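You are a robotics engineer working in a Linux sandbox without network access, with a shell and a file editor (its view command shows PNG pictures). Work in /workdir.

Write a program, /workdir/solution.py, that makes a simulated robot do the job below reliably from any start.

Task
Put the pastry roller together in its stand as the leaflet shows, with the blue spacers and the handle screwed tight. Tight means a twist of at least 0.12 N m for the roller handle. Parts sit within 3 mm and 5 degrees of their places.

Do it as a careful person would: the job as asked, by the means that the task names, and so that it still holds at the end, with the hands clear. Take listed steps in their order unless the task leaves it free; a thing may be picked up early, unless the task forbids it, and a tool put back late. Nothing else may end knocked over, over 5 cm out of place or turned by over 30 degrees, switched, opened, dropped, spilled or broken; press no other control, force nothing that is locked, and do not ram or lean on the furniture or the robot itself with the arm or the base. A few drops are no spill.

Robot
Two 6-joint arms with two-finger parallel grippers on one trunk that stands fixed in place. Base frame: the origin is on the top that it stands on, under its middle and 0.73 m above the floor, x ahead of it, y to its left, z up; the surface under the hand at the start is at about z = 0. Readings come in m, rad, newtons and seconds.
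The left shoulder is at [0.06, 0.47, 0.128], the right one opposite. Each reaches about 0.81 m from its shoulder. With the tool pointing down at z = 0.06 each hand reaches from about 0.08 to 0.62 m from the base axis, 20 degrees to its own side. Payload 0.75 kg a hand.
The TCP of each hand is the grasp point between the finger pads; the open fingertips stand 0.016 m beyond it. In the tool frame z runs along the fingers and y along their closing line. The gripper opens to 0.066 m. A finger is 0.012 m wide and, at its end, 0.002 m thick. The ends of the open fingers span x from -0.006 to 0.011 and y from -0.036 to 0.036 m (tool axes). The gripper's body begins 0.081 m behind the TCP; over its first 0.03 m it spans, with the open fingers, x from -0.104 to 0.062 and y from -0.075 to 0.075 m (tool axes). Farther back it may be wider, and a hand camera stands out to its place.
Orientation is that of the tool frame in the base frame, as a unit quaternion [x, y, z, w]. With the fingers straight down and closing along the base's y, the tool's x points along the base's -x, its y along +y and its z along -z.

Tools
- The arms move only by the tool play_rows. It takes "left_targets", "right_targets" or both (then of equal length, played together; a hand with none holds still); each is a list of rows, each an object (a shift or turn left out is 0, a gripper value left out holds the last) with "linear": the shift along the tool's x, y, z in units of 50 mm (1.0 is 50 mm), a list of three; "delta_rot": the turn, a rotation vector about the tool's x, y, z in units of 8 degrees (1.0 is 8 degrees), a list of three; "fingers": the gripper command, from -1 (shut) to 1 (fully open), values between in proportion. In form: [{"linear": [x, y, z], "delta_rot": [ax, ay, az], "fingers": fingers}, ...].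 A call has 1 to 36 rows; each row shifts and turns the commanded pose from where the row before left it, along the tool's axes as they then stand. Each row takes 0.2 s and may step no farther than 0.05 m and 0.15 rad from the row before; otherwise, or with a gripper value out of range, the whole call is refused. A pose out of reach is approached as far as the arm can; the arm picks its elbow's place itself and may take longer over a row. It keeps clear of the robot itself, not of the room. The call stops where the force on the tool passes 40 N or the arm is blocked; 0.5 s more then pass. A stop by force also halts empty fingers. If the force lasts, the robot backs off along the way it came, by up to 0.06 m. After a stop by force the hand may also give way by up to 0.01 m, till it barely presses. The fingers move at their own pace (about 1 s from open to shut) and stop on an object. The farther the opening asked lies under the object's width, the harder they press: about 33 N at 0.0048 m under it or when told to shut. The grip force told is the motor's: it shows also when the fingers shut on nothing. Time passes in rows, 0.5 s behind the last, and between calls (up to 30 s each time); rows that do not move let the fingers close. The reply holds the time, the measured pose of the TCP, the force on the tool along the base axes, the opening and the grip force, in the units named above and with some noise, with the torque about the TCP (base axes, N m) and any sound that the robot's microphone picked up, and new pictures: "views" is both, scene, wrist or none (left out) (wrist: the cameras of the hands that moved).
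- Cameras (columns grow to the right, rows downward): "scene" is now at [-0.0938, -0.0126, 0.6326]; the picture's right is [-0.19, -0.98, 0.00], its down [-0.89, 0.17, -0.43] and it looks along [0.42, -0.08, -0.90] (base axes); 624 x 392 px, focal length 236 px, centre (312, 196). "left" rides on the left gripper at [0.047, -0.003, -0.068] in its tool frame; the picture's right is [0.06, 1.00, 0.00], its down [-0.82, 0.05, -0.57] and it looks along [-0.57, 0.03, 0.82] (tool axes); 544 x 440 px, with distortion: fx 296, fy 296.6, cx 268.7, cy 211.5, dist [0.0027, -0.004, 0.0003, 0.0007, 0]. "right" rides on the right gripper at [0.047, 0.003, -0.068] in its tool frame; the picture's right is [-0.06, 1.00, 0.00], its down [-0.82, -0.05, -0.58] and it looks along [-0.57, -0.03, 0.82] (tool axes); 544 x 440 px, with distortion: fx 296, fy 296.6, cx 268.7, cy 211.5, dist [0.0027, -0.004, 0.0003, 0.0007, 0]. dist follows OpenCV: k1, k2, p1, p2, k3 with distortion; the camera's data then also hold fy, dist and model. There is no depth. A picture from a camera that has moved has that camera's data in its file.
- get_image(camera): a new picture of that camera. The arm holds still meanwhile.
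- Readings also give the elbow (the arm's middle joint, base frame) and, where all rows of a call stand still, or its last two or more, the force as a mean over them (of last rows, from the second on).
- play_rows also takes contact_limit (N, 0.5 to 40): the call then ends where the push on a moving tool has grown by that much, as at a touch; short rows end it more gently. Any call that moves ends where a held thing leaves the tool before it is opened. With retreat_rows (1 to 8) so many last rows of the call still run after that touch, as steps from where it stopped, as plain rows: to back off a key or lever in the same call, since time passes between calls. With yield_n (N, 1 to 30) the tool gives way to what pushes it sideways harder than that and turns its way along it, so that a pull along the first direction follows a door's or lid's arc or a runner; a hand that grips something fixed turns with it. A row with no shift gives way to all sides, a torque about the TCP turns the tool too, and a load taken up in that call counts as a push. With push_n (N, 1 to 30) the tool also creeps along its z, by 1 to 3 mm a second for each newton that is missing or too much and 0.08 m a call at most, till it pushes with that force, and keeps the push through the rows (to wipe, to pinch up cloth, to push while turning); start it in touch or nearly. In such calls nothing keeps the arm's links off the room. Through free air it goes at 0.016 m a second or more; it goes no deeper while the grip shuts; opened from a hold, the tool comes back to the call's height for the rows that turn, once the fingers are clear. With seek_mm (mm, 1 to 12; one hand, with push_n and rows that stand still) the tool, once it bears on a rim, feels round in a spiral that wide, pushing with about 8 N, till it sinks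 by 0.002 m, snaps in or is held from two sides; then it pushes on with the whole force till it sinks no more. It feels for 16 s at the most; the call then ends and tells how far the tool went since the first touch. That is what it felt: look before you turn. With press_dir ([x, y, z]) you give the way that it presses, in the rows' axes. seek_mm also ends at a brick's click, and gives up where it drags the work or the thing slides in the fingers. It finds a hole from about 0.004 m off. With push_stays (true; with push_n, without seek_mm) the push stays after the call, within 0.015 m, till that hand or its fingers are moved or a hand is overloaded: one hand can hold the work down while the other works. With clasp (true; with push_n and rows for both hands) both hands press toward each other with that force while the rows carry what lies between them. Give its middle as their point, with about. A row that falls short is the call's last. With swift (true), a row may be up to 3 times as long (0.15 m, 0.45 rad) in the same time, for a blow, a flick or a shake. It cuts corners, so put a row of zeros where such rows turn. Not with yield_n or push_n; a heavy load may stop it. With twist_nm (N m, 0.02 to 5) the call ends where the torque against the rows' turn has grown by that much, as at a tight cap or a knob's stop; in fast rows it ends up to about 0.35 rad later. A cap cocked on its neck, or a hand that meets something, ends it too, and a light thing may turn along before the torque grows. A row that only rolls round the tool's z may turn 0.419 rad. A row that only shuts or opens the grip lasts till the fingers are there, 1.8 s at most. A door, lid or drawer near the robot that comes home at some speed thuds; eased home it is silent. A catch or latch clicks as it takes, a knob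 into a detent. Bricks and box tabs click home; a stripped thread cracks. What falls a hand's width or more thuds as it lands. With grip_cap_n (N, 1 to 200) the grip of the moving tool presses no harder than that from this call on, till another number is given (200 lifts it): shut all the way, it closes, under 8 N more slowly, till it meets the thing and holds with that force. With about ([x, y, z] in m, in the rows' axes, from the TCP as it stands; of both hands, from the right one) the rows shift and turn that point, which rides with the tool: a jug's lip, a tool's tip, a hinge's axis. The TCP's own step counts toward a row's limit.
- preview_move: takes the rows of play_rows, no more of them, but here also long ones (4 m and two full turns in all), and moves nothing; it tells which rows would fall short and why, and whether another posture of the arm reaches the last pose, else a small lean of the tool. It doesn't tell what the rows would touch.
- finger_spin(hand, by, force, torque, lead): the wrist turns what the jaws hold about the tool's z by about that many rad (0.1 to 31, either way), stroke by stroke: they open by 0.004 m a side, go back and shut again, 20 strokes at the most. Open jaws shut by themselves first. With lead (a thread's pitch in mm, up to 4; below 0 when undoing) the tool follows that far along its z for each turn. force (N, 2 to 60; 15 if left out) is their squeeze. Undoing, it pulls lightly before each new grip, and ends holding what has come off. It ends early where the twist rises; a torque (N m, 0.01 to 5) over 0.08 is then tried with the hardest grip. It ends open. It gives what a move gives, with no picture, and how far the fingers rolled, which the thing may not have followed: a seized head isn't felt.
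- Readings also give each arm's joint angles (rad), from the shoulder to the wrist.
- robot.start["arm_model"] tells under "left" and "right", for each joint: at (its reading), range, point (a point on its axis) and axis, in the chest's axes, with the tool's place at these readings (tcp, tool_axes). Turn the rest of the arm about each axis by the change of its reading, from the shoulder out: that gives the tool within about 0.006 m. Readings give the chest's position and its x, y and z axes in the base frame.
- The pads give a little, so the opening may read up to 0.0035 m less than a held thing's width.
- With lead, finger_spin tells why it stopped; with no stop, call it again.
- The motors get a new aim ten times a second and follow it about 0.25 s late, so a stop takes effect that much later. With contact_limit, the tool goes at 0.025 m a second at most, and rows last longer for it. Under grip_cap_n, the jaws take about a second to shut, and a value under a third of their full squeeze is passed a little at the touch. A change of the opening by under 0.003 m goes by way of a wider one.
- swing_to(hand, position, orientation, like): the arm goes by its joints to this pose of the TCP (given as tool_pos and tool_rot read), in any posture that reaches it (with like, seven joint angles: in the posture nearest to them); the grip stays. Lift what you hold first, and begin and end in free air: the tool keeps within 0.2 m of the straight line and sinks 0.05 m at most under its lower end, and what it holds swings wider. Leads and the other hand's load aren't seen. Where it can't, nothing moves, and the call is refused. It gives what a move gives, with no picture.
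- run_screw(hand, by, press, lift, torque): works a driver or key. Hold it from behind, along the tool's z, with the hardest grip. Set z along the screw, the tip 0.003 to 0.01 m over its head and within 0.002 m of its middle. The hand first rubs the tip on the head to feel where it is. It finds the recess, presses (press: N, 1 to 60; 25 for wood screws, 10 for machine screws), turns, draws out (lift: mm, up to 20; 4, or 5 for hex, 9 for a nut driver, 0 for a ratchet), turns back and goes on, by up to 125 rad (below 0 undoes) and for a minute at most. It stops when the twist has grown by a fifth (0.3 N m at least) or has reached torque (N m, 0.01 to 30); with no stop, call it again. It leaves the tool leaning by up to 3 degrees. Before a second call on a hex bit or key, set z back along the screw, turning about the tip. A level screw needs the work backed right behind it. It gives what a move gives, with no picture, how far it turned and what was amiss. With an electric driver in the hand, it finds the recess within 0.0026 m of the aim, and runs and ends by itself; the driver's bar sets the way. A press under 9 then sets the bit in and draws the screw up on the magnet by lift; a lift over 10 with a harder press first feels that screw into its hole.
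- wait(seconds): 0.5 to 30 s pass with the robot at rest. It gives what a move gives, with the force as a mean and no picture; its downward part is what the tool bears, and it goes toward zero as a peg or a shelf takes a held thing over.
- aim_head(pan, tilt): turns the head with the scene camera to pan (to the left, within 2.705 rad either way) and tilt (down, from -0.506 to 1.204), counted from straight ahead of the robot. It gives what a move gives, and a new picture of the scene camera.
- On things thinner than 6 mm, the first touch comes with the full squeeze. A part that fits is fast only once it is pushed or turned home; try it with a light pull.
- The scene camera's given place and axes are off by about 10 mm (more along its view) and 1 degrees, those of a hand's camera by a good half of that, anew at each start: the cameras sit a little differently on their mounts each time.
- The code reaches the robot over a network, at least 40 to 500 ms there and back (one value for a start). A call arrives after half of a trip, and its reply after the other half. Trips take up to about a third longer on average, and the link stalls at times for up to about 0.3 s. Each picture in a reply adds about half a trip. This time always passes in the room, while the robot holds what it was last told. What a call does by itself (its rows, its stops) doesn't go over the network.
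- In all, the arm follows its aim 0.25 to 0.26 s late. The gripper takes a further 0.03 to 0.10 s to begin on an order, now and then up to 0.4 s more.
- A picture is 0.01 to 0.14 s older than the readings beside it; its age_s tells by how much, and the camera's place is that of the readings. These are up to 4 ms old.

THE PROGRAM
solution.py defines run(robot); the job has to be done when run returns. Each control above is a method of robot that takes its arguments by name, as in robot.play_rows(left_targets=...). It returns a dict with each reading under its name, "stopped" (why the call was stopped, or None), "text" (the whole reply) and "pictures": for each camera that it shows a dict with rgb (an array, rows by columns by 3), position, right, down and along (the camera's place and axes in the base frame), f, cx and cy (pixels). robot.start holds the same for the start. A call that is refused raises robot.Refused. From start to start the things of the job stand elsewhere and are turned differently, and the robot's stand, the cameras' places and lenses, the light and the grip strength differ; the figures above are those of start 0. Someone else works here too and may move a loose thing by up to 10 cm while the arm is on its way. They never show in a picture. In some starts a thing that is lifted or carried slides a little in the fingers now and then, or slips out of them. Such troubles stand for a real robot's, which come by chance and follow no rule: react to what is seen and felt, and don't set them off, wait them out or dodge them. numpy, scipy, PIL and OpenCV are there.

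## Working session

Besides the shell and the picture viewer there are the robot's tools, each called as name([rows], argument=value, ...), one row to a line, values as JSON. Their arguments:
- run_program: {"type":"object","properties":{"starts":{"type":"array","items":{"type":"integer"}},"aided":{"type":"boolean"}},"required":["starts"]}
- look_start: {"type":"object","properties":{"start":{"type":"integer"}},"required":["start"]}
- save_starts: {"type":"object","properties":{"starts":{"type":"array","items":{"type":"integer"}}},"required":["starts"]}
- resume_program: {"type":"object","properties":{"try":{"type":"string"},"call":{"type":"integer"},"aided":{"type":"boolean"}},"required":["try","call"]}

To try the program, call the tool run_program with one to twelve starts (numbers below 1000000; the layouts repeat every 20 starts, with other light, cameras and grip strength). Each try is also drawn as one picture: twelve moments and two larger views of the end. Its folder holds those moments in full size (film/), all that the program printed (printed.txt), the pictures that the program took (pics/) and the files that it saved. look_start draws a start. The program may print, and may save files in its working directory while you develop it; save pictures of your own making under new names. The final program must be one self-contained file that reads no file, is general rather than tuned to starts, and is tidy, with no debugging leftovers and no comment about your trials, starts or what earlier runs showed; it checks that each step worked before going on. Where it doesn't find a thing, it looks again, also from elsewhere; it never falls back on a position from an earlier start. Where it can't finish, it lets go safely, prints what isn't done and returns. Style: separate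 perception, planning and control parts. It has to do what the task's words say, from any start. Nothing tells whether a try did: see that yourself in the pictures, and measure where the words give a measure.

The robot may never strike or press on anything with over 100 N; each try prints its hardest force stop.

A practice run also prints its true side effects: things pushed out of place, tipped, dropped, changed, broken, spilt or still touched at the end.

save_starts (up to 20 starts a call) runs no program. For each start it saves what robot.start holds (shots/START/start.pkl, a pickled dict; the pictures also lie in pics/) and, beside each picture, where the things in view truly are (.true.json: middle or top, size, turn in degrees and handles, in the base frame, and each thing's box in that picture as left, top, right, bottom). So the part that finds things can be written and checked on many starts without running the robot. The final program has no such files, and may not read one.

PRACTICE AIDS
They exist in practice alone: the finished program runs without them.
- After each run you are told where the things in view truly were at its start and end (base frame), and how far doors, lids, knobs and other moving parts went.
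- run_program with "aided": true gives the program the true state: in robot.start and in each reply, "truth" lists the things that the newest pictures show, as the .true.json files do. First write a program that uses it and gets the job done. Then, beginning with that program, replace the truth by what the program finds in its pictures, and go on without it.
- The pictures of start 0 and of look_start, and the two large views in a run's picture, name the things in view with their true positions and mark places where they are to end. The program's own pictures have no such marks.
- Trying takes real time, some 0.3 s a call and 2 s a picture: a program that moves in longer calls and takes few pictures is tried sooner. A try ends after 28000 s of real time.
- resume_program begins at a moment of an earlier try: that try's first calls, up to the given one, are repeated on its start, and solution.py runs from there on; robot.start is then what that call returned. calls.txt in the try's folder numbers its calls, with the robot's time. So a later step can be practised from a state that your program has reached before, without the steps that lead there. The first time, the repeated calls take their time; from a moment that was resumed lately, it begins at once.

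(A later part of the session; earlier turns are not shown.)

```bash
cd /workdir && cat src/b_perception.py
```

```text
# ======================================================================================
# Perception
# ======================================================================================

HEX_NORMALS = turn(Z, np.arange(6) * 60 * DEG)[:, :3, X]
UP = np.array([0.0, 0.0, 1.0])


def square_grid(reach, step):
    steps = np.linspace(-reach, reach, 2 * int(min(reach / step + 1, 60)) + 1)
    return np.stack(np.meshgrid(steps, steps), -1).reshape(-1, 2)


class View:
    """A picture, its lens, and the best known pose of its camera."""

    def __init__(self, picture):
        self.rgb = picture["rgb"]
        self.image = cv2.GaussianBlur(self.rgb.astype(np.float32), (0, 0), 0.7)
        self.focal = np.array([picture["f"], picture.get("fy", picture["f"])])
        self.centre = np.array([picture["cx"], picture["cy"]])
        self.lens = np.array(picture.get("dist", np.zeros(5)))
        axes = np.array([picture["right"], picture["down"], picture["along"]]).T
        self.pose = frame(Rotation.from_matrix(axes).as_matrix(), picture["position"])
        self.clear = np.ones(self.rgb.shape[:2], np.uint8)
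        self.linkage = self.q = self.gap = None
        self.known_slopes = {}

    def ride(self, linkage, q, gap):
        """Places a hand camera's picture by its arm, and masks the fingers in it."""
        self.linkage, self.q, self.gap, self.pose = linkage, q, gap, linkage.camera(q)
        self.clear[:] = 1
        for side in (1, -1):
            pixels = self.project(apply(linkage.jaws, finger_corners(gap, side)))
            for pair in zip(pixels, pixels[1:]):
                self.mask(np.concatenate(pair))
        return self

    def mask(self, pixels):
        hull = cv2.convexHull(pixels.round().astype(np.int32))
        cv2.fillConvexPoly(self.clear, hull, 0)
        cv2.polylines(self.clear, [hull], True, 0, 6)
        self.known_slopes = {}

    def cover(self, thing):
        """Masks a thing that the hand holds in front of the camera."""
        for part in thing.shape.sections:
            ends = np.vstack([rim_points(part, z, MM)[0] for z in (part.low, part.high)])
            self.mask(self.pixels(apply(thing.pose, ends)))

    def project(self, points):
        flat = np.clip(points[..., :2] / np.maximum(points[..., 2:], MM), -2, 2)
        x, y = flat[..., 0], flat[..., 1]
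        square = x * x + y * y
        k1, k2, p1, p2, k3 = self.lens
        gain = 1 + square * (k1 + square * (k2 + square * k3))
        bent = np.stack([x * gain + 2 * p1 * x * y + p2 * (square + 2 * x * x),
                         y * gain + 2 * p2 * x * y + p1 * (square + 2 * y * y)], -1)
        return bent * self.focal + self.centre

    def pixels(self, world_points):
        return self.project(apply(inv(self.pose), world_points))

    def shows(self, pixels):
        column, row = np.moveaxis(pixels.round().astype(int), -1, 0)
        rows, columns = self.clear.shape
        inside = (column >= 3) & (column < columns - 3) & (row >= 3) & (row < rows - 3)
        inside[inside] = self.clear[row[inside], column[inside]] > 0
        return inside

    def colours(self, pixels):
        return cv2.remap(self.image, pixels.astype(np.float32), None, cv2.INTER_LINEAR,
                         borderMode=cv2.BORDER_REPLICATE)

    def slopes(self, colour):
        """Image gradients in one colour direction, with strong edges levelled to unit length."""
        if colour not in self.known_slopes:
            channel = self.image @ unit(np.float32(colour))
            slope = np.dstack([cv2.Sobel(channel, -1, 1, 0), cv2.Sobel(channel, -1, 0, 1)]) / 8
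            slope *= (self.clear / (norm(slope, axis=2) + 3))[..., None]
            self.known_slopes[colour] = cv2.GaussianBlur(slope, (0, 0), 1.0)
        return self.known_slopes[colour]


def first_hit(part, eye, rays, grow):
    """Where each ray enters a section, in lengths of the ray; infinite where it misses."""
    radius = part.radius + grow
    slabs = [(UP, part.low - grow, part.high + grow)]
    near, far = np.zeros(len(rays)), np.full(len(rays), np.inf)
    if part.hexagon:
        slabs += [(normal, -radius, radius) for normal in HEX_NORMALS[:3]]
    else:
        a, b = (rays[:, :2] ** 2).sum(1) + 1e-15, rays[:, :2] @ eye[:2]
        root = np.sqrt(np.maximum(b * b - a * (eye[:2] @ eye[:2] - radius ** 2), 0))
        near, far = np.maximum((-b - root) / a, 0), (-b + root) / a
    for normal, low, high in slabs:
        ends = (np.array([[low], [high]]) - eye @ normal) / (rays @ normal + 1e-15)
        near, far = np.maximum(near, ends.min(0)), np.minimum(far, ends.max(0))
    return np.where(near < far, near, np.inf)


def unhidden(view, points, things, grow):
    """Which points, given in the camera's frame, have none of the things in front of them."""
    free = np.ones(len(points), bool)
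    for thing in things:
        camera = inv(thing.pose) @ view.pose
        for part in thing.shape.sections:
            free &= first_hit(part, camera[:3, 3], points @ camera[:3, :3].T, grow) > 1
    return free


def rim_points(part, z, step):
    count = int(np.clip(2 * np.pi * part.radius / step, 18, 92)) | 1
    if part.hexagon:
        normals = np.repeat(HEX_NORMALS, count // 6, 0)
        along = np.tile((np.arange(count // 6) + 0.5) / (count // 6) - 0.5, 6)[:, None]
    else:
        normals, along = turn(Z, np.arange(count) * 2 * np.pi / count)[:, :3, X], 0
    tangents = np.cross(UP, normals)
    return part.radius * (normals + along * tangents) + z * UP, tangents


def flank_points(part, eye, step):
    away, bearing = max(norm(eye[:2]), 1e-6), np.arctan2(eye[Y], eye[X])
    seen = (part.high - part.low) * away / norm(eye - UP * (part.low + part.high) / 2)
    count = int(min(40, seen / step)) if away > 1.16 * part.radius else 0
    heights = np.linspace(part.low, part.high, 2 * count + 1)[1::2]
    if part.hexagon:
        angles, radius = (np.arange(6) + 0.5) * 60 * DEG, part.radius / np.cos(30 * DEG)
    else:
        angles = bearing + np.array([1, -1]) * np.arccos(min(part.radius / away, 1))
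        radius = part.radius
    points = radius * turn(Z, angles)[:, None, :3, X] + heights[:, None] * UP
    return points.reshape(-1, 3), UP


def edge_points(shape, eye, step):
    """Rows of point, tangent, inner point, colour and roughness on the edges seen from eye."""
    rows = []

    def add(points, tangents, inner, colour, rough=0.0, depth=np.inf):
        for part in shape.sections:
            keep = first_hit(part, eye, points - eye, -0.02 * MM) >= depth
            points, tangents = points[keep], np.broadcast_to(tangents, points.shape)[keep]
        rest = (tangents, inner, unit(np.array(colour, float)), [rough])
        rows.append(np.hstack([points] + [np.broadcast_to(r, (len(points), np.shape(r)[-1]))
                                          for r in rest]))

    for start, end, inner, colour in shape.lines:
        count = int(np.clip(norm(end - start) / step / 2, 4, 60))
        add(np.linspace(start, end, count + 2)[1:-1], unit(end - start), inner, colour)
    for part in shape.sections:
        for edge in (rim_points(part, part.low, step), rim_points(part, part.high, step),
                     flank_points(part, eye, step)):
            add(*edge, UP * (part.low + part.high) / 2, part.colour, part.rough)
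    for rim in shape.rims:
        if eye[Z] > rim.high and rim.radius > 1.1 * step:
            add(*rim_points(rim, rim.high, step), UP * rim.high, rim.colour, rim.rough, 0.995)
    if shape.bore > 1.5 * step:
        for z, other_z in np.array([(MM, shape.height - MM), (shape.height - MM, MM)]):
            points, tangents = rim_points(Section(shape.bore, z, z), z, step / 2)
            beyond = eye + (points - eye) * (other_z - eye[Z]) / (z - eye[Z])
            through = norm(beyond[:, :2], axis=1) < shape.bore
            add(points[through], tangents[through], UP * z, (0, 0, 0), depth=0)
    return np.vstack(rows)


class Outline:
    """The edges that a thing should show in a view, as pixels with outward normals."""

    def __init__(self, view, thing, others=(), whole=False):
        self.view, self.pose = view, inv(view.pose) @ thing.pose
        eye = inv(self.pose)[:3, 3]
        self.scale = view.focal[0] / norm(eye - UP * thing.shape.height / 2)
        rows = edge_points(thing.shape, eye, 3 / self.scale)
        ahead = apply(self.pose, rows[:, :3])
        keep = (ahead[:, Z] > 0.01) & (whole | view.shows(view.project(ahead)))
        keep &= unhidden(view, ahead, [other for other in others if other is not thing], MM)
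        self.share = keep.mean() if len(keep) else 0.0
        self.points, tangents, inner, self.colour, rough = np.hsplit(rows[keep], [3, 6, 9, 12])
        self.pixels = self.image_of(self.points)
        along = unit(self.image_of(self.points + 1e-5 * tangents) - self.pixels)
        inward = self.image_of(self.points + 0.01 * (inner - self.points)) - self.pixels
        self.normals = along[:, ::-1] * (1, -1)
        self.normals *= -np.sign((inward * self.normals).sum(1))[:, None]
        self.noise = np.hypot(0.45, rough[:, 0] * view.focal[0] / ahead[keep, Z])

    def image_of(self, points):
        return self.view.project(apply(self.pose, points))

    def response(self, shifts):
        """Mean agreement of the picture's edges with the outline, for each pixel shift."""
        total = np.zeros(len(shifts))
        for colour in np.unique(self.colour, axis=0):
            group = (self.colour == colour).all(1)
            places = (shifts[:, None] + self.pixels[group]).astype(np.float32)
            inward = [-(cv2.remap(self.view.slopes(way), places, None, cv2.INTER_LINEAR)
                        * self.normals[group]).sum(2)
                      for way in ([tuple(colour)] if colour.any() else [SHADE, WOOD])]
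            total += (inward[0] if colour.any() else np.abs(inward).mean(0) - 0.1).sum(1)
        return total / max(len(self.points), 12)

    def best_shift(self, reach):
        shifts = square_grid(reach, 1.5)
        score = self.response(shifts)
        return shifts[score.argmax()], score.max()

    def gaps(self, reach, moved=(0, 0)):
        """Pixels from each point to the nearby edge along its normal; NaN where there is none."""
        if not len(self.points):
            return np.zeros(0)
        steps = np.arange(-reach - 1, reach + 1.1, 0.5)
        start = self.pixels + moved
        profile = self.view.colours(start[:, None] + self.normals[:, None] * steps[:, None])
        change, steps = profile[:, :-2] - profile[:, 2:], steps[2:-2]
        strength = np.where(self.colour.any(1)[:, None], (change * self.colour[:, None]).sum(2),
                            norm(change, axis=2))
        before, here, after = strength[:, :-2], strength[:, 1:-1], strength[:, 2:]
        peaks = here * (here >= before) * (here > after) * (here > 3)
        best = np.arange(len(here)), (peaks * np.exp(-0.5 * (steps / (reach + 0.5)) ** 2)).argmax(1)
        bend = np.minimum(before[best] - 2 * here[best] + after[best], -1e-6)
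        gap = steps[best[1]] + 0.25 * (before[best] - after[best]) / bend + self.normals @ moved
        return np.where((peaks[best] > 0) & self.view.shows(start), gap, np.nan)

    def jacobian(self):
        """Pixels that each point moves along its normal as the thing shifts and turns."""
        moved = self.image_of(apply(nudge(1e-6 * np.eye(6)), self.points))
        return ((moved - self.pixels) * self.normals).sum(2).T / 1e-6

    def matched(self):
        return np.abs(self.gaps(4)) < 0.5 + 2 * self.noise


def edge_equations(jacobian, gaps, noise, step, tolerance):
    """Robust normal equations of one outline; blur may swell or shift it by a part of a pixel."""
    left = gaps - jacobian[:, :6] @ step
    weight = 1 / (noise ** 2 + tolerance ** 2) / (1 + (left / np.hypot(1.5 * noise, tolerance)) ** 2) ** 1.5
    matrix, vector = jacobian.T @ (weight[:, None] * jacobian), jacobian.T @ (weight * gaps)
    blur = matrix[:6, 6:] @ inv(matrix[6:, 6:] + np.eye(3))
    return matrix[:6, :6] - blur @ matrix[6:, :6], vector[:6] - blur @ vector[6:]


def adjust(sightings, place, deviations, reaches, others=(), search=0):
    """Finds the parameters with which the outlines of all (view, thing) sightings fit best.

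    place(x) sets the poses of views and things; x is zero beforehand, give or take deviations.
    With search, each outline first looks that many pixels around for its match.
    """
    def relative(x):
        place(x * deviations)
        return inv(np.array([v.pose for v, _ in sightings])) @ np.array([t.pose for _, t in sightings])

    x, free = np.zeros(len(deviations)), np.nonzero(deviations)[0]
    for reach in reaches:
        moved = [relative(x + 1e-3 * np.eye(len(x))[i]) for i in free]
        back = inv(relative(x))
        links = np.stack([as_six(back @ pose) / 1e-3 for pose in moved], -1)
        edges = []
        for (view, thing), link in zip(sightings, links):
            outline = Outline(view, thing, others, whole=search > 0)
            offset, score = outline.best_shift(search) if search else (np.zeros(2), 1)
            gaps = outline.gaps(reach, offset)
            seen = np.isfinite(gaps)
            if score > 0.3 and seen.sum() > 5:
                swell = np.hypot(0.3, 0.1 * MM * outline.scale)
                jacobian = np.c_[outline.jacobian(), np.full(len(gaps), swell), 0.12 * outline.normals]
                edges.append((link, jacobian[seen], gaps[seen], outline.noise[seen]))
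        step = np.zeros(len(free))
        for tolerance in np.geomspace(max(search, reach / 2), reach / 6, 10 if search else 3):
            matrix, vector = np.eye(len(free)), -x[free]
            for link, *edge in edges:
                block, pull = edge_equations(*edge, link @ step, tolerance)
                matrix, vector = matrix + link.T @ block @ link, vector + link.T @ pull
            step = np.linalg.solve(matrix, vector)
        x[free] += step
        search = 0
    place(x * deviations)


def placer(deviations):
    """The place function and the deviations for adjusting each key's pose by its own six."""
    starts = np.array([item.pose for item in deviations])

    def place(x):
        for item, pose in zip(deviations, starts @ nudge(x.reshape(-1, 6))):
            item.pose = pose
    return place, np.concatenate(list(deviations.values()))


def support(views, thing, others=()):
    """The share of a thing's visible outline that lies on edges of the pictures."""
    matched = np.concatenate([Outline(view, thing, others).matched() for view in views])
    return matched.sum() / max(len(matched), 20)


def hunt(thing, views, reach):
    """Slides a thing, level, to where the views match its outline best; returns how well they do."""
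    outlines = [Outline(view, thing, whole=True) for view in views]
    shifts = np.insert(square_grid(reach, 1.5 / outlines[0].scale), Z, 0, 1)
    score = np.zeros(len(shifts))
    for view, outline in zip(views, outlines):
        if len(outline.points):
            centre = apply(thing.pose, outline.points.mean(0))
            score += outline.response(view.pixels(centre + shifts) - view.pixels(centre))
    thing.pose = shift(*shifts[score.argmax()]) @ thing.pose
    return score.max() / len(views)


def find_flats(thing, views, others=(), doubt=np.inf):
    """Turns a six-sided thing so that its corners lie where the shading of its faces changes."""
    part = max(thing.shape.sections, key=lambda part: part.hexagon * (part.high - part.low))
    corners = turn(Z, (np.arange(360) + 30) * DEG)
    heights = np.linspace(part.low + 2 * MM, part.high - 3 * MM, 24)[:, None] * UP
    ridge = heights + (part.radius / np.cos(30 * DEG), 0, 0)
    evidence = np.zeros(60)
    for view in views:
        poses = inv(view.pose) @ thing.pose @ corners
        points = apply(poses, ridge + (MM, 0, 0))
        seen = (unit(points) * poses[:, None, :3, X]).sum(2) < -0.6 * norm(np.cross(unit(points), poses[0, :3, Z]), axis=2)
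        seen &= view.shows(view.project(points))
        seen[seen] = unhidden(view, points[seen], [thing, *others], 0.5 * MM)
        pixel = norm(points.mean((0, 1))) / view.focal[0]
        left, right = (np.log(view.colours(view.project(apply(poses, ridge + step))).sum(2) + 10)
                       for step in np.array([(-0.8, 1.4, 0), (-0.8, -1.4, 0)]) * pixel)
        change = np.abs(((left - right) * seen).sum(1)) / (seen.sum(1) + 4)
        evidence += change.reshape(6, 60).sum(0) * MM / pixel
    evidence = sum(weight * np.roll(evidence, step) for step, weight in enumerate((1, 2, 3, 2, 1), -2))
    turns = wrap(np.arange(60), 60) * DEG
    thing.pose = thing.pose @ turn(Z, turns[(evidence / (1 + (turns / doubt) ** 2)).argmax()])


def find_jaws(views):
    """Sees where the open fingers stand in front of a hand's camera."""
    linkage = views[0].linkage
    fingers = Thing(finger_shape(np.mean([view.gap for view in views])), linkage.jaws)
    for view in views:
        view.pose, view.clear[:] = np.eye(4), 1
    adjust([(view, fingers) for view in views], *placer({fingers: spread(5, 5, .4, .4)}),
           (14, 8, 4, 2, 2), search=45)
    linkage.jaws = fingers.pose
    found = support(views, fingers)
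    for view in views:
        view.ride(linkage, view.q, view.gap)
    return found


def calibrate(views, landmarks, searches):
    """Fits the arms' errors, the fixed cameras and the landmarks' places to all the views."""
    linkages = list(dict.fromkeys(view.linkage for view in views if view.linkage))
    count = len(Linkage.ERROR_SPREAD)
    for search in searches:
        loose = {view: spread(12, 20, 1.2, 1.2) for view in views if not view.linkage}
        for thing in landmarks:
            loose[thing] = spread(10, 0, 0, 5 * (thing.shape.hexagonal or thing.shape is BOARD))
        place_loose, deviations = placer(loose)
        starts = [linkage.errors for linkage in linkages]

        def place(x):
            place_loose(x[count * len(linkages):])
            for i, linkage in enumerate(linkages):
                linkage.errors = starts[i] + x[i * count:(i + 1) * count]
                riders = [view for view in views if view.linkage is linkage]
                for view, pose in zip(riders, linkage.camera(np.array([v.q for v in riders]))):
                    view.pose = pose

        sightings = [(view, thing) for view in views for thing in landmarks
                     if (not search if thing.shape is BOARD else Outline(view, thing).share > 0.3)]
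        adjust(sightings, place, np.r_[np.tile(Linkage.ERROR_SPREAD, len(linkages)), deviations],
               (4,) if search else (6, 3, 2), () if search else landmarks, search)
    return np.median([support([view], thing, landmarks) for view, thing in sightings])


class Chart:
    """A view redrawn as a map of the bench, in log colours relative to the board's wood."""
    STEP, LEVEL = 2 * MM, 19 * MM
    # How each shape stands out: weights of red, green and blue, its core's width, its rim's radius.
    MARKS = {WHEEL: ((.6, .4, 1), 36, 42), SPACER: ((-.8, 0, .8), 14, 22),
             RED_SPACER: ((1, -1, 0), 14, 27), STAND: ((-.7, 0, 0), 80, 78),
             HANDLE: ((2, -2.2, 0), 16, 46), AXLE: ((2, -2.2, 0), 16, 46)}

    def __init__(self, view, board=None):
        self.view, self.floor = view, board and partial(floor_at, board)
        self.xy = np.moveaxis(np.mgrid[-0.1:0.66:self.STEP, -0.66:0.66:self.STEP], 0, -1)
        points = np.dstack([self.xy, np.full(self.xy.shape[:2], self.LEVEL)])
        pixels = view.pixels(points)
        self.seen = view.shows(pixels)
        local = apply(inv(board.pose if board else shift(0.3)), points)[..., :2]
        inner = self.seen & (np.abs(local) < BOARD_SIZE * (0.48 if board else 0.33)).all(-1)
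        self.logs = np.log(view.colours(pixels) + 4)
        self.logs -= np.median(self.logs[inner], 0) if inner.any() else self.logs
        self.logs[~self.seen] = 0
        self.bench = self.seen & (local[..., X] < BOARD_SIZE[X] / 2)
        self.bench &= np.abs(local[..., Y]) < BOARD_SIZE[Y] / 2 + 0.12

    def at_height(self, xy, z):
        eye = self.view.pose[:3, 3]
        return np.r_[eye[:2] + (xy - eye[:2]) * (eye[Z] - z) / (eye[Z] - self.LEVEL), z]

    def board(self):
        tint = np.abs(self.logs - self.logs[..., 1:2])
        wood = self.seen & (tint < (0.09, 1, 0.13)).all(-1) & (self.logs[..., 1] > -0.7)
        wood = cv2.morphologyEx(wood.astype(np.uint8), cv2.MORPH_OPEN, np.ones((13, 13)))
        count, labels = cv2.connectedComponents(wood)
        patch = max((self.xy[labels == i] for i in range(1, count)), key=len, default=np.zeros((1, 2)))
        centre, size, angle = cv2.minAreaRect(patch.astype(np.float32))
        if np.abs(np.sort(size) - BOARD_SIZE).max() > 0.09:
            return None
        yaw = wrap(angle * DEG + (size[0] > size[1]) * np.pi / 2, np.pi)
        return Thing(BOARD, shift(*self.at_height(np.array(centre), BOARD_TOP)) @ turn(Z, yaw))

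    def blank(self, thing):
        """Takes a known thing off the map."""
        near = norm(self.xy - thing.middle[:2], axis=-1) < 0.2
        local = apply(inv(thing.pose), np.vstack([self.view.pose[:3, 3],
                                                  np.insert(self.xy[near], Z, self.LEVEL, 1)]))
        near[near] = np.isfinite([first_hit(part, local[0], local[1:] - local[0], 3 * MM)
                                  for part in thing.shape.sections]).any(0)
        self.logs[near], self.bench[near] = 0, False

    def spots(self, shape):
        """The places that stand out from all around them as the shape would, the clearest first."""
        weights, core, rim = self.MARKS[shape]
        mark = np.maximum(self.logs @ np.float32(weights), 0)
        soft = cv2.blur(mark, (5, 5))
        steps = turn(Z, np.arange(8) * 45 * DEG)[:, :2, X] * rim * MM / self.STEP
        around = np.sort([np.roll(soft, step, (0, 1)) for step in steps.round().astype(int)], 0)
        score = (cv2.blur(mark, (int(core * MM / self.STEP) | 1,) * 2) - around[-2]) * self.bench
        peaks = (score == cv2.dilate(score, np.ones((int(1.6 * rim * MM / self.STEP) | 1,) * 2)))
        peaks &= score > 0.12
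        return sorted(zip(score[peaks], self.xy[peaks]), key=lambda spot: -spot[0])

    def guesses(self, shape, xy):
        """For each way the shape can rest at a spot, the poses that suit the picture best."""
        for tilt, height in shape.rests:
            scored = []
            for yaw in np.arange(0, 360 if tilt else 60 if shape.hexagonal else 1, 15) * DEG:
                pose = turn(Z, yaw) @ turn(Y, tilt) @ shift(z=-shape.rests[0][1])
                middle = self.at_height(xy, self.floor(np.r_[xy, 0]) + height)
                thing = Thing(shape, shift(*middle) @ pose)
                scored.append((-hunt(thing, [self.view], 9 * MM), yaw, thing))
            yield from (thing for *_, thing in sorted(scored)[:3])


def floor_at(board, points):
    local = (points - board.pose[:3, 3]) @ board.pose[:3, :2]
    return BOARD_TOP * (np.abs(local) < BOARD_SIZE / 2).all(-1)


def refine(thing, views, others):
    """Fits a resting thing to the views and returns how well they bear it out."""
    loose = spread(3, 6, 6, 0)
    if thing.upright:
        loose = spread(8, 0.3, 1.5 * (thing.shape is AXLE), 8 * (thing.shape is STAND))
    adjust([(view, thing) for view in views], *placer({thing: loose}), (5, 3, 2), others)
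    if thing.upright and thing.shape in (AXLE, HANDLE):
        find_flats(thing, views, others)
        adjust([(view, thing) for view in views], *placer({thing: spread(1, 0, 0, 0)}), (2,), others)
    return support(views, thing, others)


def find(shape, count, charts, known):
    """Up to count things of a shape, beside the known ones, that the charts' views agree on."""
    found = []
    for chart in charts:
        for thing in known + found:
            chart.blank(thing)
        scored = []
        for contrast, xy in chart.spots(shape)[:count - len(found) + 1]:
            guesses = list(chart.guesses(shape, xy))
            views = [c.view for c in charts if Outline(c.view, guesses[0], known).share > 0.6]
            views = sorted(views, key=lambda view: norm(view.pose[:3, 3] - np.r_[xy, 0]))[:6] or [chart.view]
            scores = [(1 if guess.upright else 0.88) * refine(guess, views, known) for guess in guesses]
            if max(scores) > 0.5:
                scored.append((max(scores) + 0.3 * contrast, guesses[np.argmax(scores)]))
            dbg("find", shape.name, xy * 1000, np.array(scores), len(views))
        scored.sort(key=lambda pair: -pair[0])
        found += [thing for _, thing in scored[:count - len(found)]]
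        if len(found) == count:
            break
    return found
```

```bash
cd /workdir && cat src/c_planning.py src/d_control.py
```

```text
# ======================================================================================
# Planning
# ======================================================================================

def box_points(xs, ys, zs, step=14):
    axes = [np.linspace(a, b, int(np.ceil((b - a) / step)) + 1) for a, b in (xs, ys, zs)]
    grid = np.stack(np.meshgrid(*axes), -1).reshape(-1, 3)
    return grid[((grid == grid.min(0)) | (grid == grid.max(0))).any(1)] * MM


# The hand without its fingers: slide, camera, wrist, and the housing opposite the camera.
HAND_BODY = np.vstack([
    box_points((-28, 28), (-75, 75), (-110, -68)),
    box_points((35, 62), (-12, 12), (-84, -64), 8),
    box_points((-35, 35), (-35, 35), (-230, -125), 24),
    np.array([(x, y, z) for y in range(-39, 40, 13) for x, z in (
        (-40, -104), (-53, -98), (-66, -92), (-80, -86), (-93, -93), (-105, -101), (-111, -113),
        (-112, -126), (-90, -137), (-65, -145))]) * MM])
PINCH = np.array([1.0, 0.0, 16.0]) * MM  # where a held part's axis leaves the fingertips


def lean(heading, tilt):
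    """The hand with PINCH at the origin, tilted to point along the heading, the camera on top.

    A negative tilt points it the other way, with the camera underneath.
    """
    return turn(Z, heading + np.pi) @ turn(Y, np.pi + tilt) @ shift(*-PINCH)


def distance_to(thing, points):
    local = apply(inv(thing.pose), points)
    radial, z = norm(local[..., :2], axis=-1), local[..., Z]
    nearest = np.inf
    for part in thing.shape.sections:
        out = radial - part.radius * (1.155 if part.hexagon else 1)
        over = np.maximum(part.low - z, z - part.high)
        outside = np.hypot(np.maximum(out, 0), np.maximum(over, 0))
        nearest = np.minimum(nearest, outside + np.minimum(np.maximum(out, over), 0))
    return nearest


def surface_points(shape):
    return np.vstack([rim_points(part, z, 1)[0][::2] for part in shape.sections
                      for z in np.linspace(part.low, part.high, 2 + int((part.high - part.low) / 0.02))])


@dataclass
class Bench:
    """What is known to stand on the table, and how much room it leaves an arm."""
    board: Thing
    robot_parts: list
    things: list = field(default_factory=list)

    def of(self, shape):
        return [thing for thing in self.things if thing.shape is shape]

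    def room(self, points, skip=()):
        """Distance from each point to the things, the robot and the leaflet behind the board."""
        beyond = apply(inv(self.board.pose), points)[..., X] - BOARD_SIZE[X] / 2
        nearest = np.maximum(0.33 * points[..., Z] - 0.94 * beyond, points[..., Z] - 0.28)
        low, high = points.reshape(-1, 3).min(0) - 0.16, points.reshape(-1, 3).max(0) + 0.16
        for thing in self.things + self.robot_parts:
            if thing not in skip and ((low < thing.middle) & (thing.middle < high))[:2].all():
                nearest = np.minimum(nearest, distance_to(thing, points))
        return nearest

    def clearance(self, linkage, q, gap, load=None, touching=()):
        """Spare room in each posture; fingers and load may meet the floor and what is touching."""
        hands = linkage.hand(q)
        levels = np.array([np.interp(np.linspace(-16, 58, 11) * MM, -FINGER[:, 0], column)
                           for column in FINGER.T]).T
        tips = np.vstack([finger_corners(gap, side, levels).reshape(-1, 3) for side in (1, -1)])
        if load:
            tips = np.vstack([tips, apply(load.pose, surface_points(load.shape))])
        forearm = apply(linkage.elbow(q), np.linspace(0, linkage.fore, 9)[:, None] * UP)
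        spare = np.full(len(q), 0.05)
        for points, margin, over_floor, skip in ((apply(hands, tips), 2 * MM, -3 * MM, touching),
                                                 (apply(hands, HAND_BODY), 7 * MM, 7 * MM, ()),
                                                 (forearm, 45 * MM, 45 * MM, ())):
            height = points[..., Z] - floor_at(self.board, points) - over_floor
            spare = np.minimum(spare, np.minimum(self.room(points, skip) - margin, height).min(-1))
        return spare


def joint_line(start, end, step=0.05):
    return np.linspace(start, end, int(np.abs(end - start).max() / step) + 2)


def straight_line(linkage, start, end, step=5 * MM):
    """Postures that take the hand from one pose to another along a straight line."""
    six = as_six(inv(start) @ end)
    count = int(max(norm(six[:3]) / step, norm(six[3:]) / 0.05)) + 2
    return linkage.joints(start @ nudge(np.linspace(0, 1, count)[:, None] * six))


def plan_route(bench, linkage, start, goal, gap, load=None, margin=12 * MM):
    """The lowest way from posture to posture that keeps clear: up, across and down again."""
    first, last = linkage.hand(start), linkage.hand(goal)
    ends = bench.clearance(linkage, np.array([start, goal]), gap, load)

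    def lift(pose, z, spare):
        leg = straight_line(linkage, pose, shift(z=max(z - pose[Z, 3], 0)) @ pose, 10 * MM)
        good = linkage.freedom(leg) > min(0, linkage.freedom(leg[0])) - 0.01
        good &= bench.clearance(linkage, leg, gap, load) > min(margin, spare) - 2 * MM
        return leg[:max(1, np.cumprod(good).sum())]

    for drawn_in in (0, 0.3, 0.6):
        for z in np.arange(min(first[Z, 3], last[Z, 3]), 0.48, 0.04):
            up, down = lift(first, z, ends[0]), lift(last, z, ends[1])
            via = (up[-1] + down[-1]) / 2 + drawn_in * np.array([0, -1, 0.8, 0, 0.2, 0])
            across = np.vstack([joint_line(up[-1], via), joint_line(via, down[-1])])
            places = linkage.hand(across)[:, None, :3, 3]
            gone = norm(places - np.array([first, last])[:, :3, 3], axis=-1)
            needed = np.minimum((ends - 2 * MM + 0.2 * gone).min(1), margin)
            if (bench.clearance(linkage, across, gap, load) > needed).all():
                return np.vstack([up, across, down[::-1]])
    raise Setback("there is no clear way for the arm")


def park_posture(linkage):
    x, y = linkage.shoulder[:2]
    return linkage.joints(shift(x + 0.24, y + 0.03 * np.sign(y), 0.25) @ lean(np.pi, 0))


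def tour_postures(bench, linkage, heights, count):
    """Postures, as unlike each other as may be, from which a hand's camera sees the board."""
    random, tries = np.random.default_rng(0), 700
    side = np.sign(linkage.shoulder[Y])
    hands = lean(random.uniform(-np.pi, np.pi, tries), random.uniform(-15, 35, tries) * DEG)
    looks = (hands @ linkage.mount)[:, :3, Z]
    targets = apply(bench.board.pose, random.uniform((-.06, -.03, 0), (.03, .2, 0), (tries, 3)) * (1, side, 1))
    hands[:, :3, 3] = targets + looks * (random.uniform(*heights, tries) / looks[:, Z])[:, None]
    q = linkage.joints(hands)
    q = q[linkage.freedom(q) > 0.1]
    q = q[bench.clearance(linkage, q, FULL_GAP) > 0.03]
    chosen = [q[:, 5].argmin(), q[:, 5].argmax()]
    while len(chosen) < count:
        apart = norm((q[:, None] - q[chosen]) * (1, 1.5, 1, 1.5, 1.5, 0.5), axis=-1)
        chosen.append(apart.min(1).argmax())
    return sorted(q[chosen], key=lambda posture: posture[5])


def effort(bench, linkage, hands, gap, load=None, touching=()):
    """The cost of each row of hand poses; infinite where one is out of reach or has no room."""
    q = linkage.joints(hands)
    freedom = linkage.freedom(q).min(1)
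    able = (freedom > 0) & (np.abs(np.diff(q, axis=1)) < 1.5).all((1, 2))
    spare = np.full(len(q), -1.0)
    if able.any():
        room = bench.clearance(linkage, q[able].reshape(-1, 6), gap, load, touching)
        spare[able] = room.reshape(able.sum(), -1).min(1)
    cost = np.exp(-np.abs(freedom) / 0.15) + np.exp(-np.abs(spare) / (5 * MM))
    return np.where(spare > 0, cost + 2 * linkage.levers(q)[:, 0, 0] + 0.2 * np.abs(q[:, 0, 3]), np.inf)


@dataclass(frozen=True)
class Hold:
    """How a part is held: how far up, how wide it is there, and the hand's tilts, best first."""
    height: float
    width: float
    tilts: tuple

    @property
    def opening(self):
        return self.width + 20 * MM


HOLDS = {WHEEL: Hold(15 * MM, 22 * MM, (29, 20, 38, 10)),
         SPACER: Hold(3.2 * MM, 24 * MM, (29, 20, 38, 10)),
         AXLE: Hold(76 * MM, 8 * MM, (-27, -35)),
         HANDLE: Hold(14 * MM, 24 * MM, (0, -3, -6, -9, -12, -16))}
HOVER, APPROACH = 35 * MM, 10 * MM


def grasps(thing, tilt):
    """The poses, in a thing's own frame, in which a hand of this tilt can take it."""
    headings = np.arange(30, 390, 60 if thing.shape is HANDLE else 15) * DEG
    return shift(z=HOLDS[thing.shape].height) @ lean(headings, tilt)


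def plan_grasp(bench, linkages, thing, use):
    """The arm and the grasp that suit both taking a thing and its use, or None."""
    best, hold = (np.inf, None), HOLDS[thing.shape]
    for rank, tilt in enumerate(hold.tilts):
        options = grasps(thing, tilt * DEG)
        hands = shift(z=np.array([0, 0.5, 1]) * HOVER) @ thing.pose @ options[:, None]
        for linkage in linkages:
            costs = rank + effort(bench, linkage, hands, hold.opening, touching=[thing])
            for i in np.argsort(costs)[:4 if thing.shape.hexagonal else 1]:
                if costs[i] < best[0]:
                    cost = costs[i] + use(linkage, Thing(thing.shape, inv(options[i])))[0]
                    best = min(best, (cost, (linkage, options[i])), key=lambda pair: pair[0])
    return best[1]


def beside(hands):
    """Poses to the left and right of each hand, from which its camera sees what lies below it."""
    level = unit(hands[..., :3, :2].swapaxes(-1, -2) * (1, 1, 0))
    return frame(position=np.array([(-18, 45), (-18, -45)]) * MM @ level) @ hands[..., None, :, :]


def plan_placing(bench, linkage, load, place, depth, turns, touching):
    """Cost and pose of the load at a place, turned so that the arm can bring it down there."""
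    poses = place @ turn(Z, np.asarray(turns) * DEG)
    hands = poses[:, None] @ shift(z=np.array([APPROACH, -depth])) @ inv(load.pose)
    if load.shape is not AXLE:
        hands = np.concatenate([beside(hands[:, 0]), hands], 1)
    costs = effort(bench, linkage, hands, HOLDS[load.shape].opening, load, touching)
    return costs.min(), poses[costs.argmin()]


# ======================================================================================
# Control
# ======================================================================================

class Arm:
    """Drives one soft arm in joint space, aiming each joint past its sag and its friction."""

    def __init__(self, robot, name):
        self.robot, self.name, self.reply = robot, name, robot.start
        camera = View(robot.start["pictures"][name]).pose
        self.linkage = Linkage(robot.start["arm_model"][name], robot.start["chest position"],
                               inv(self.read_pose) @ camera)
        self.aim = self.q - self.lag(self.q, np.zeros(6))
        self.aim_known = False
        self.trim = np.zeros((2, 6))  # learnt extra lag of each joint, going down and going up
        self.load = None  # the held thing, posed in the hand's frame

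    def reading(self, name):
        return np.array(self.reply[f"{self.name}_{name}"])

    @property
    def read_pose(self):
        return frame(Rotation.from_quat(self.reading("tool_rot")).as_matrix(), self.reading("tool_pos"))

    @property
    def q(self):
        return self.linkage.read_joints(self.read_pose)

    @property
    def hand(self):
        return self.linkage.hand(self.q)

    @property
    def gap(self):
        return float(self.reading("finger_gap"))

    def lag(self, q, way):
        """How far beyond its aim each joint comes to rest after moving this way."""
        reach = self.linkage.levers(q)[0]
        sag = np.array([0, 2 + 38 * reach, 7, 0, 0, 0])
        friction = np.array([2, 4 + 27 * reach, 11, 4, 6, 4])
        return (sag - friction * way) / 1000

    def play(self, aims, gap=None, **options):
        """Sends one row for each aimed posture. Returns why the robot stopped, if it did."""
        rows, last = [], self.linkage.read_pose(self.aim)
        for aim in aims:
            six = as_six(inv(last) @ self.linkage.read_pose(aim))
            count = int(max(norm(six[:3]) / 0.045, norm(six[3:]) / 0.145)) + 1
            for pose in self.linkage.read_pose(np.linspace(self.aim, aim, count + 1)[1:]):
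                six, last = as_six(inv(last) @ pose), pose
                rows.append({"linear": (six[:3] / 0.05).tolist(), "delta_rot": (six[3:] / (8 * DEG)).tolist()})
            self.aim = aim
        if gap is not None:
            rows[0]["fingers"] = float(np.clip(2 * gap / FULL_GAP - 1, -1, 1))
        views = options.pop("views", "none")
        while rows:
            batch, rows = rows[:36], rows[36:]
            self.reply = self.robot.play_rows(**{f"{self.name}_targets": batch}, **options,
                                              views="none" if rows else views)
            if self.reply["stopped"]:
                self.aim, self.aim_known = self.q - self.lag(self.q, np.zeros(6)), False
                return self.reply["stopped"]
        return None

    def swing(self, q):
        """Goes to a nearby posture by an absolute order, after which the aim is known exactly."""
        aim = q - self.lag(q, np.zeros(6))
        pose = self.linkage.read_pose(aim)
        self.reply = self.robot.swing_to(
            hand=self.name, position=pose[:3, 3].tolist(),
            orientation=Rotation.from_matrix(pose[:3, :3]).as_quat().tolist(),
            like=np.insert(aim * self.linkage.signs, 2, 0).tolist())
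        self.aim, self.aim_known = aim, True

    def aims_for(self, path):
        """The aims that make the joints pass through these postures; unmoved joints keep theirs."""
        aims, aim, anchor, way = [], self.aim, path[0], np.zeros(6)
        for q in path[1:]:
            moving = (np.abs(q - anchor) > 0.0015) | ((q - anchor) * way > 0)
            way, anchor = np.where(moving, np.sign(q - anchor), way), np.where(moving, q, anchor)
            aim = np.where(moving, q - self.lag(q, way) - np.where(way > 0, *self.trim[::-1]), aim)
            aims.append(aim)
        return aims, way

    def paced(self, path, pace):
        """The path resampled to one posture a row, at most pace apart, easing in and out."""
        poses = self.linkage.read_pose(path)
        six = as_six(inv(poses[:-1]) @ poses[1:])
        rows = np.r_[0, np.cumsum(np.maximum(norm(six[:, :3], axis=1) / pace,
                                             norm(six[:, 3:], axis=1) / 0.12) + 1e-9)]
        steps = np.r_[0, 0.5, np.ones(max(int(rows[-1]), 1)), 0.5, 0.2]
        moments = np.cumsum(steps) * rows[-1] / steps.sum()
        return np.stack([np.interp(moments, rows, joint) for joint in path.T], 1)

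    def follow(self, path, pace=0.03, free=True, **options):
        """Moves through the postures; in free air it learns from where the joints end up."""
        path = self.paced(path, pace) if pace else path
        aims, way = self.aims_for(path)
        stopped = self.play(aims + aims[-1:], **options)
        if free and not stopped:
            slid = np.nonzero((path[-1] - path[-4:][0]) * way > 0.012)[0]
            miss = np.clip(self.q - path[-1], -0.015, 0.015)
            self.trim[(way[slid] > 0).astype(int), slid] += 0.7 * miss[slid]
        return stopped

    def slide(self, goal, pace=0.015, **options):
        """Moves the hand to a pose along a straight line."""
        return self.follow(straight_line(self.linkage, self.hand, goal), pace, **options)

    def stiff_wrist(self, goal, point):
        """The posture that brings a point of the hand to its goal by the three big joints alone."""
        q, wanted = self.q, apply(goal, point[None])[0]
        for _ in range(3):
            places = apply(self.linkage.hand(q + 1e-5 * np.eye(4, 6, -1)), point[None])[:, 0]
            q[:3] += np.linalg.solve((places[1:] - places[0]).T / 1e-5, wanted - places[0])
        return q

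    def settle(self, goal, point=PINCH, across=0.5 * MM, height=1.5 * MM, tries=8):
        """Brings a point of the hand close to its goal. Stuck joints get a short run-up."""
        for attempt in range(tries + 1):
            miss = (apply(self.hand, point[None]) - apply(goal, point[None]))[0]
            q, target = self.q, self.linkage.joints(goal)
            askew = np.abs(target - q)[3:].max() > 0.008 + 0.001 * attempt
            if attempt == tries or (not askew and norm(miss[:2]) < across and abs(miss[Z]) < height):
                return miss
            if askew:
                redo = np.abs(target - q) > (0.002, 0.002, 0.002, 0.005, 0.005, 0.005)
            else:
                target = self.stiff_wrist(goal, point)
                redo = np.abs(target - q) > np.r_[1.2 * across, np.full(2, min(2 * across, height)), 1, 1, 1]
                redo[np.abs(target - q).argmax()] = True
            target = np.where(redo, target, q)
            run_up = redo * np.array([0.014, 0.014, 0.014, 0.02, 0.02, 0.02])
            self.follow(np.vstack([q, target - np.outer([1, 1, 0.6, 0.25, 0], run_up)]), pace=None)

    def grip(self, gap):
        self.play([self.aim], gap=gap)

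    def look(self):
        self.play([self.aim], views="wrist")
        view = View(self.reply["pictures"][self.name])
        tool = frame((view.pose @ inv(self.linkage.mount))[:3, :3], self.reading("tool_pos"))
        return view.ride(self.linkage, self.linkage.read_joints(tool), self.gap)
```

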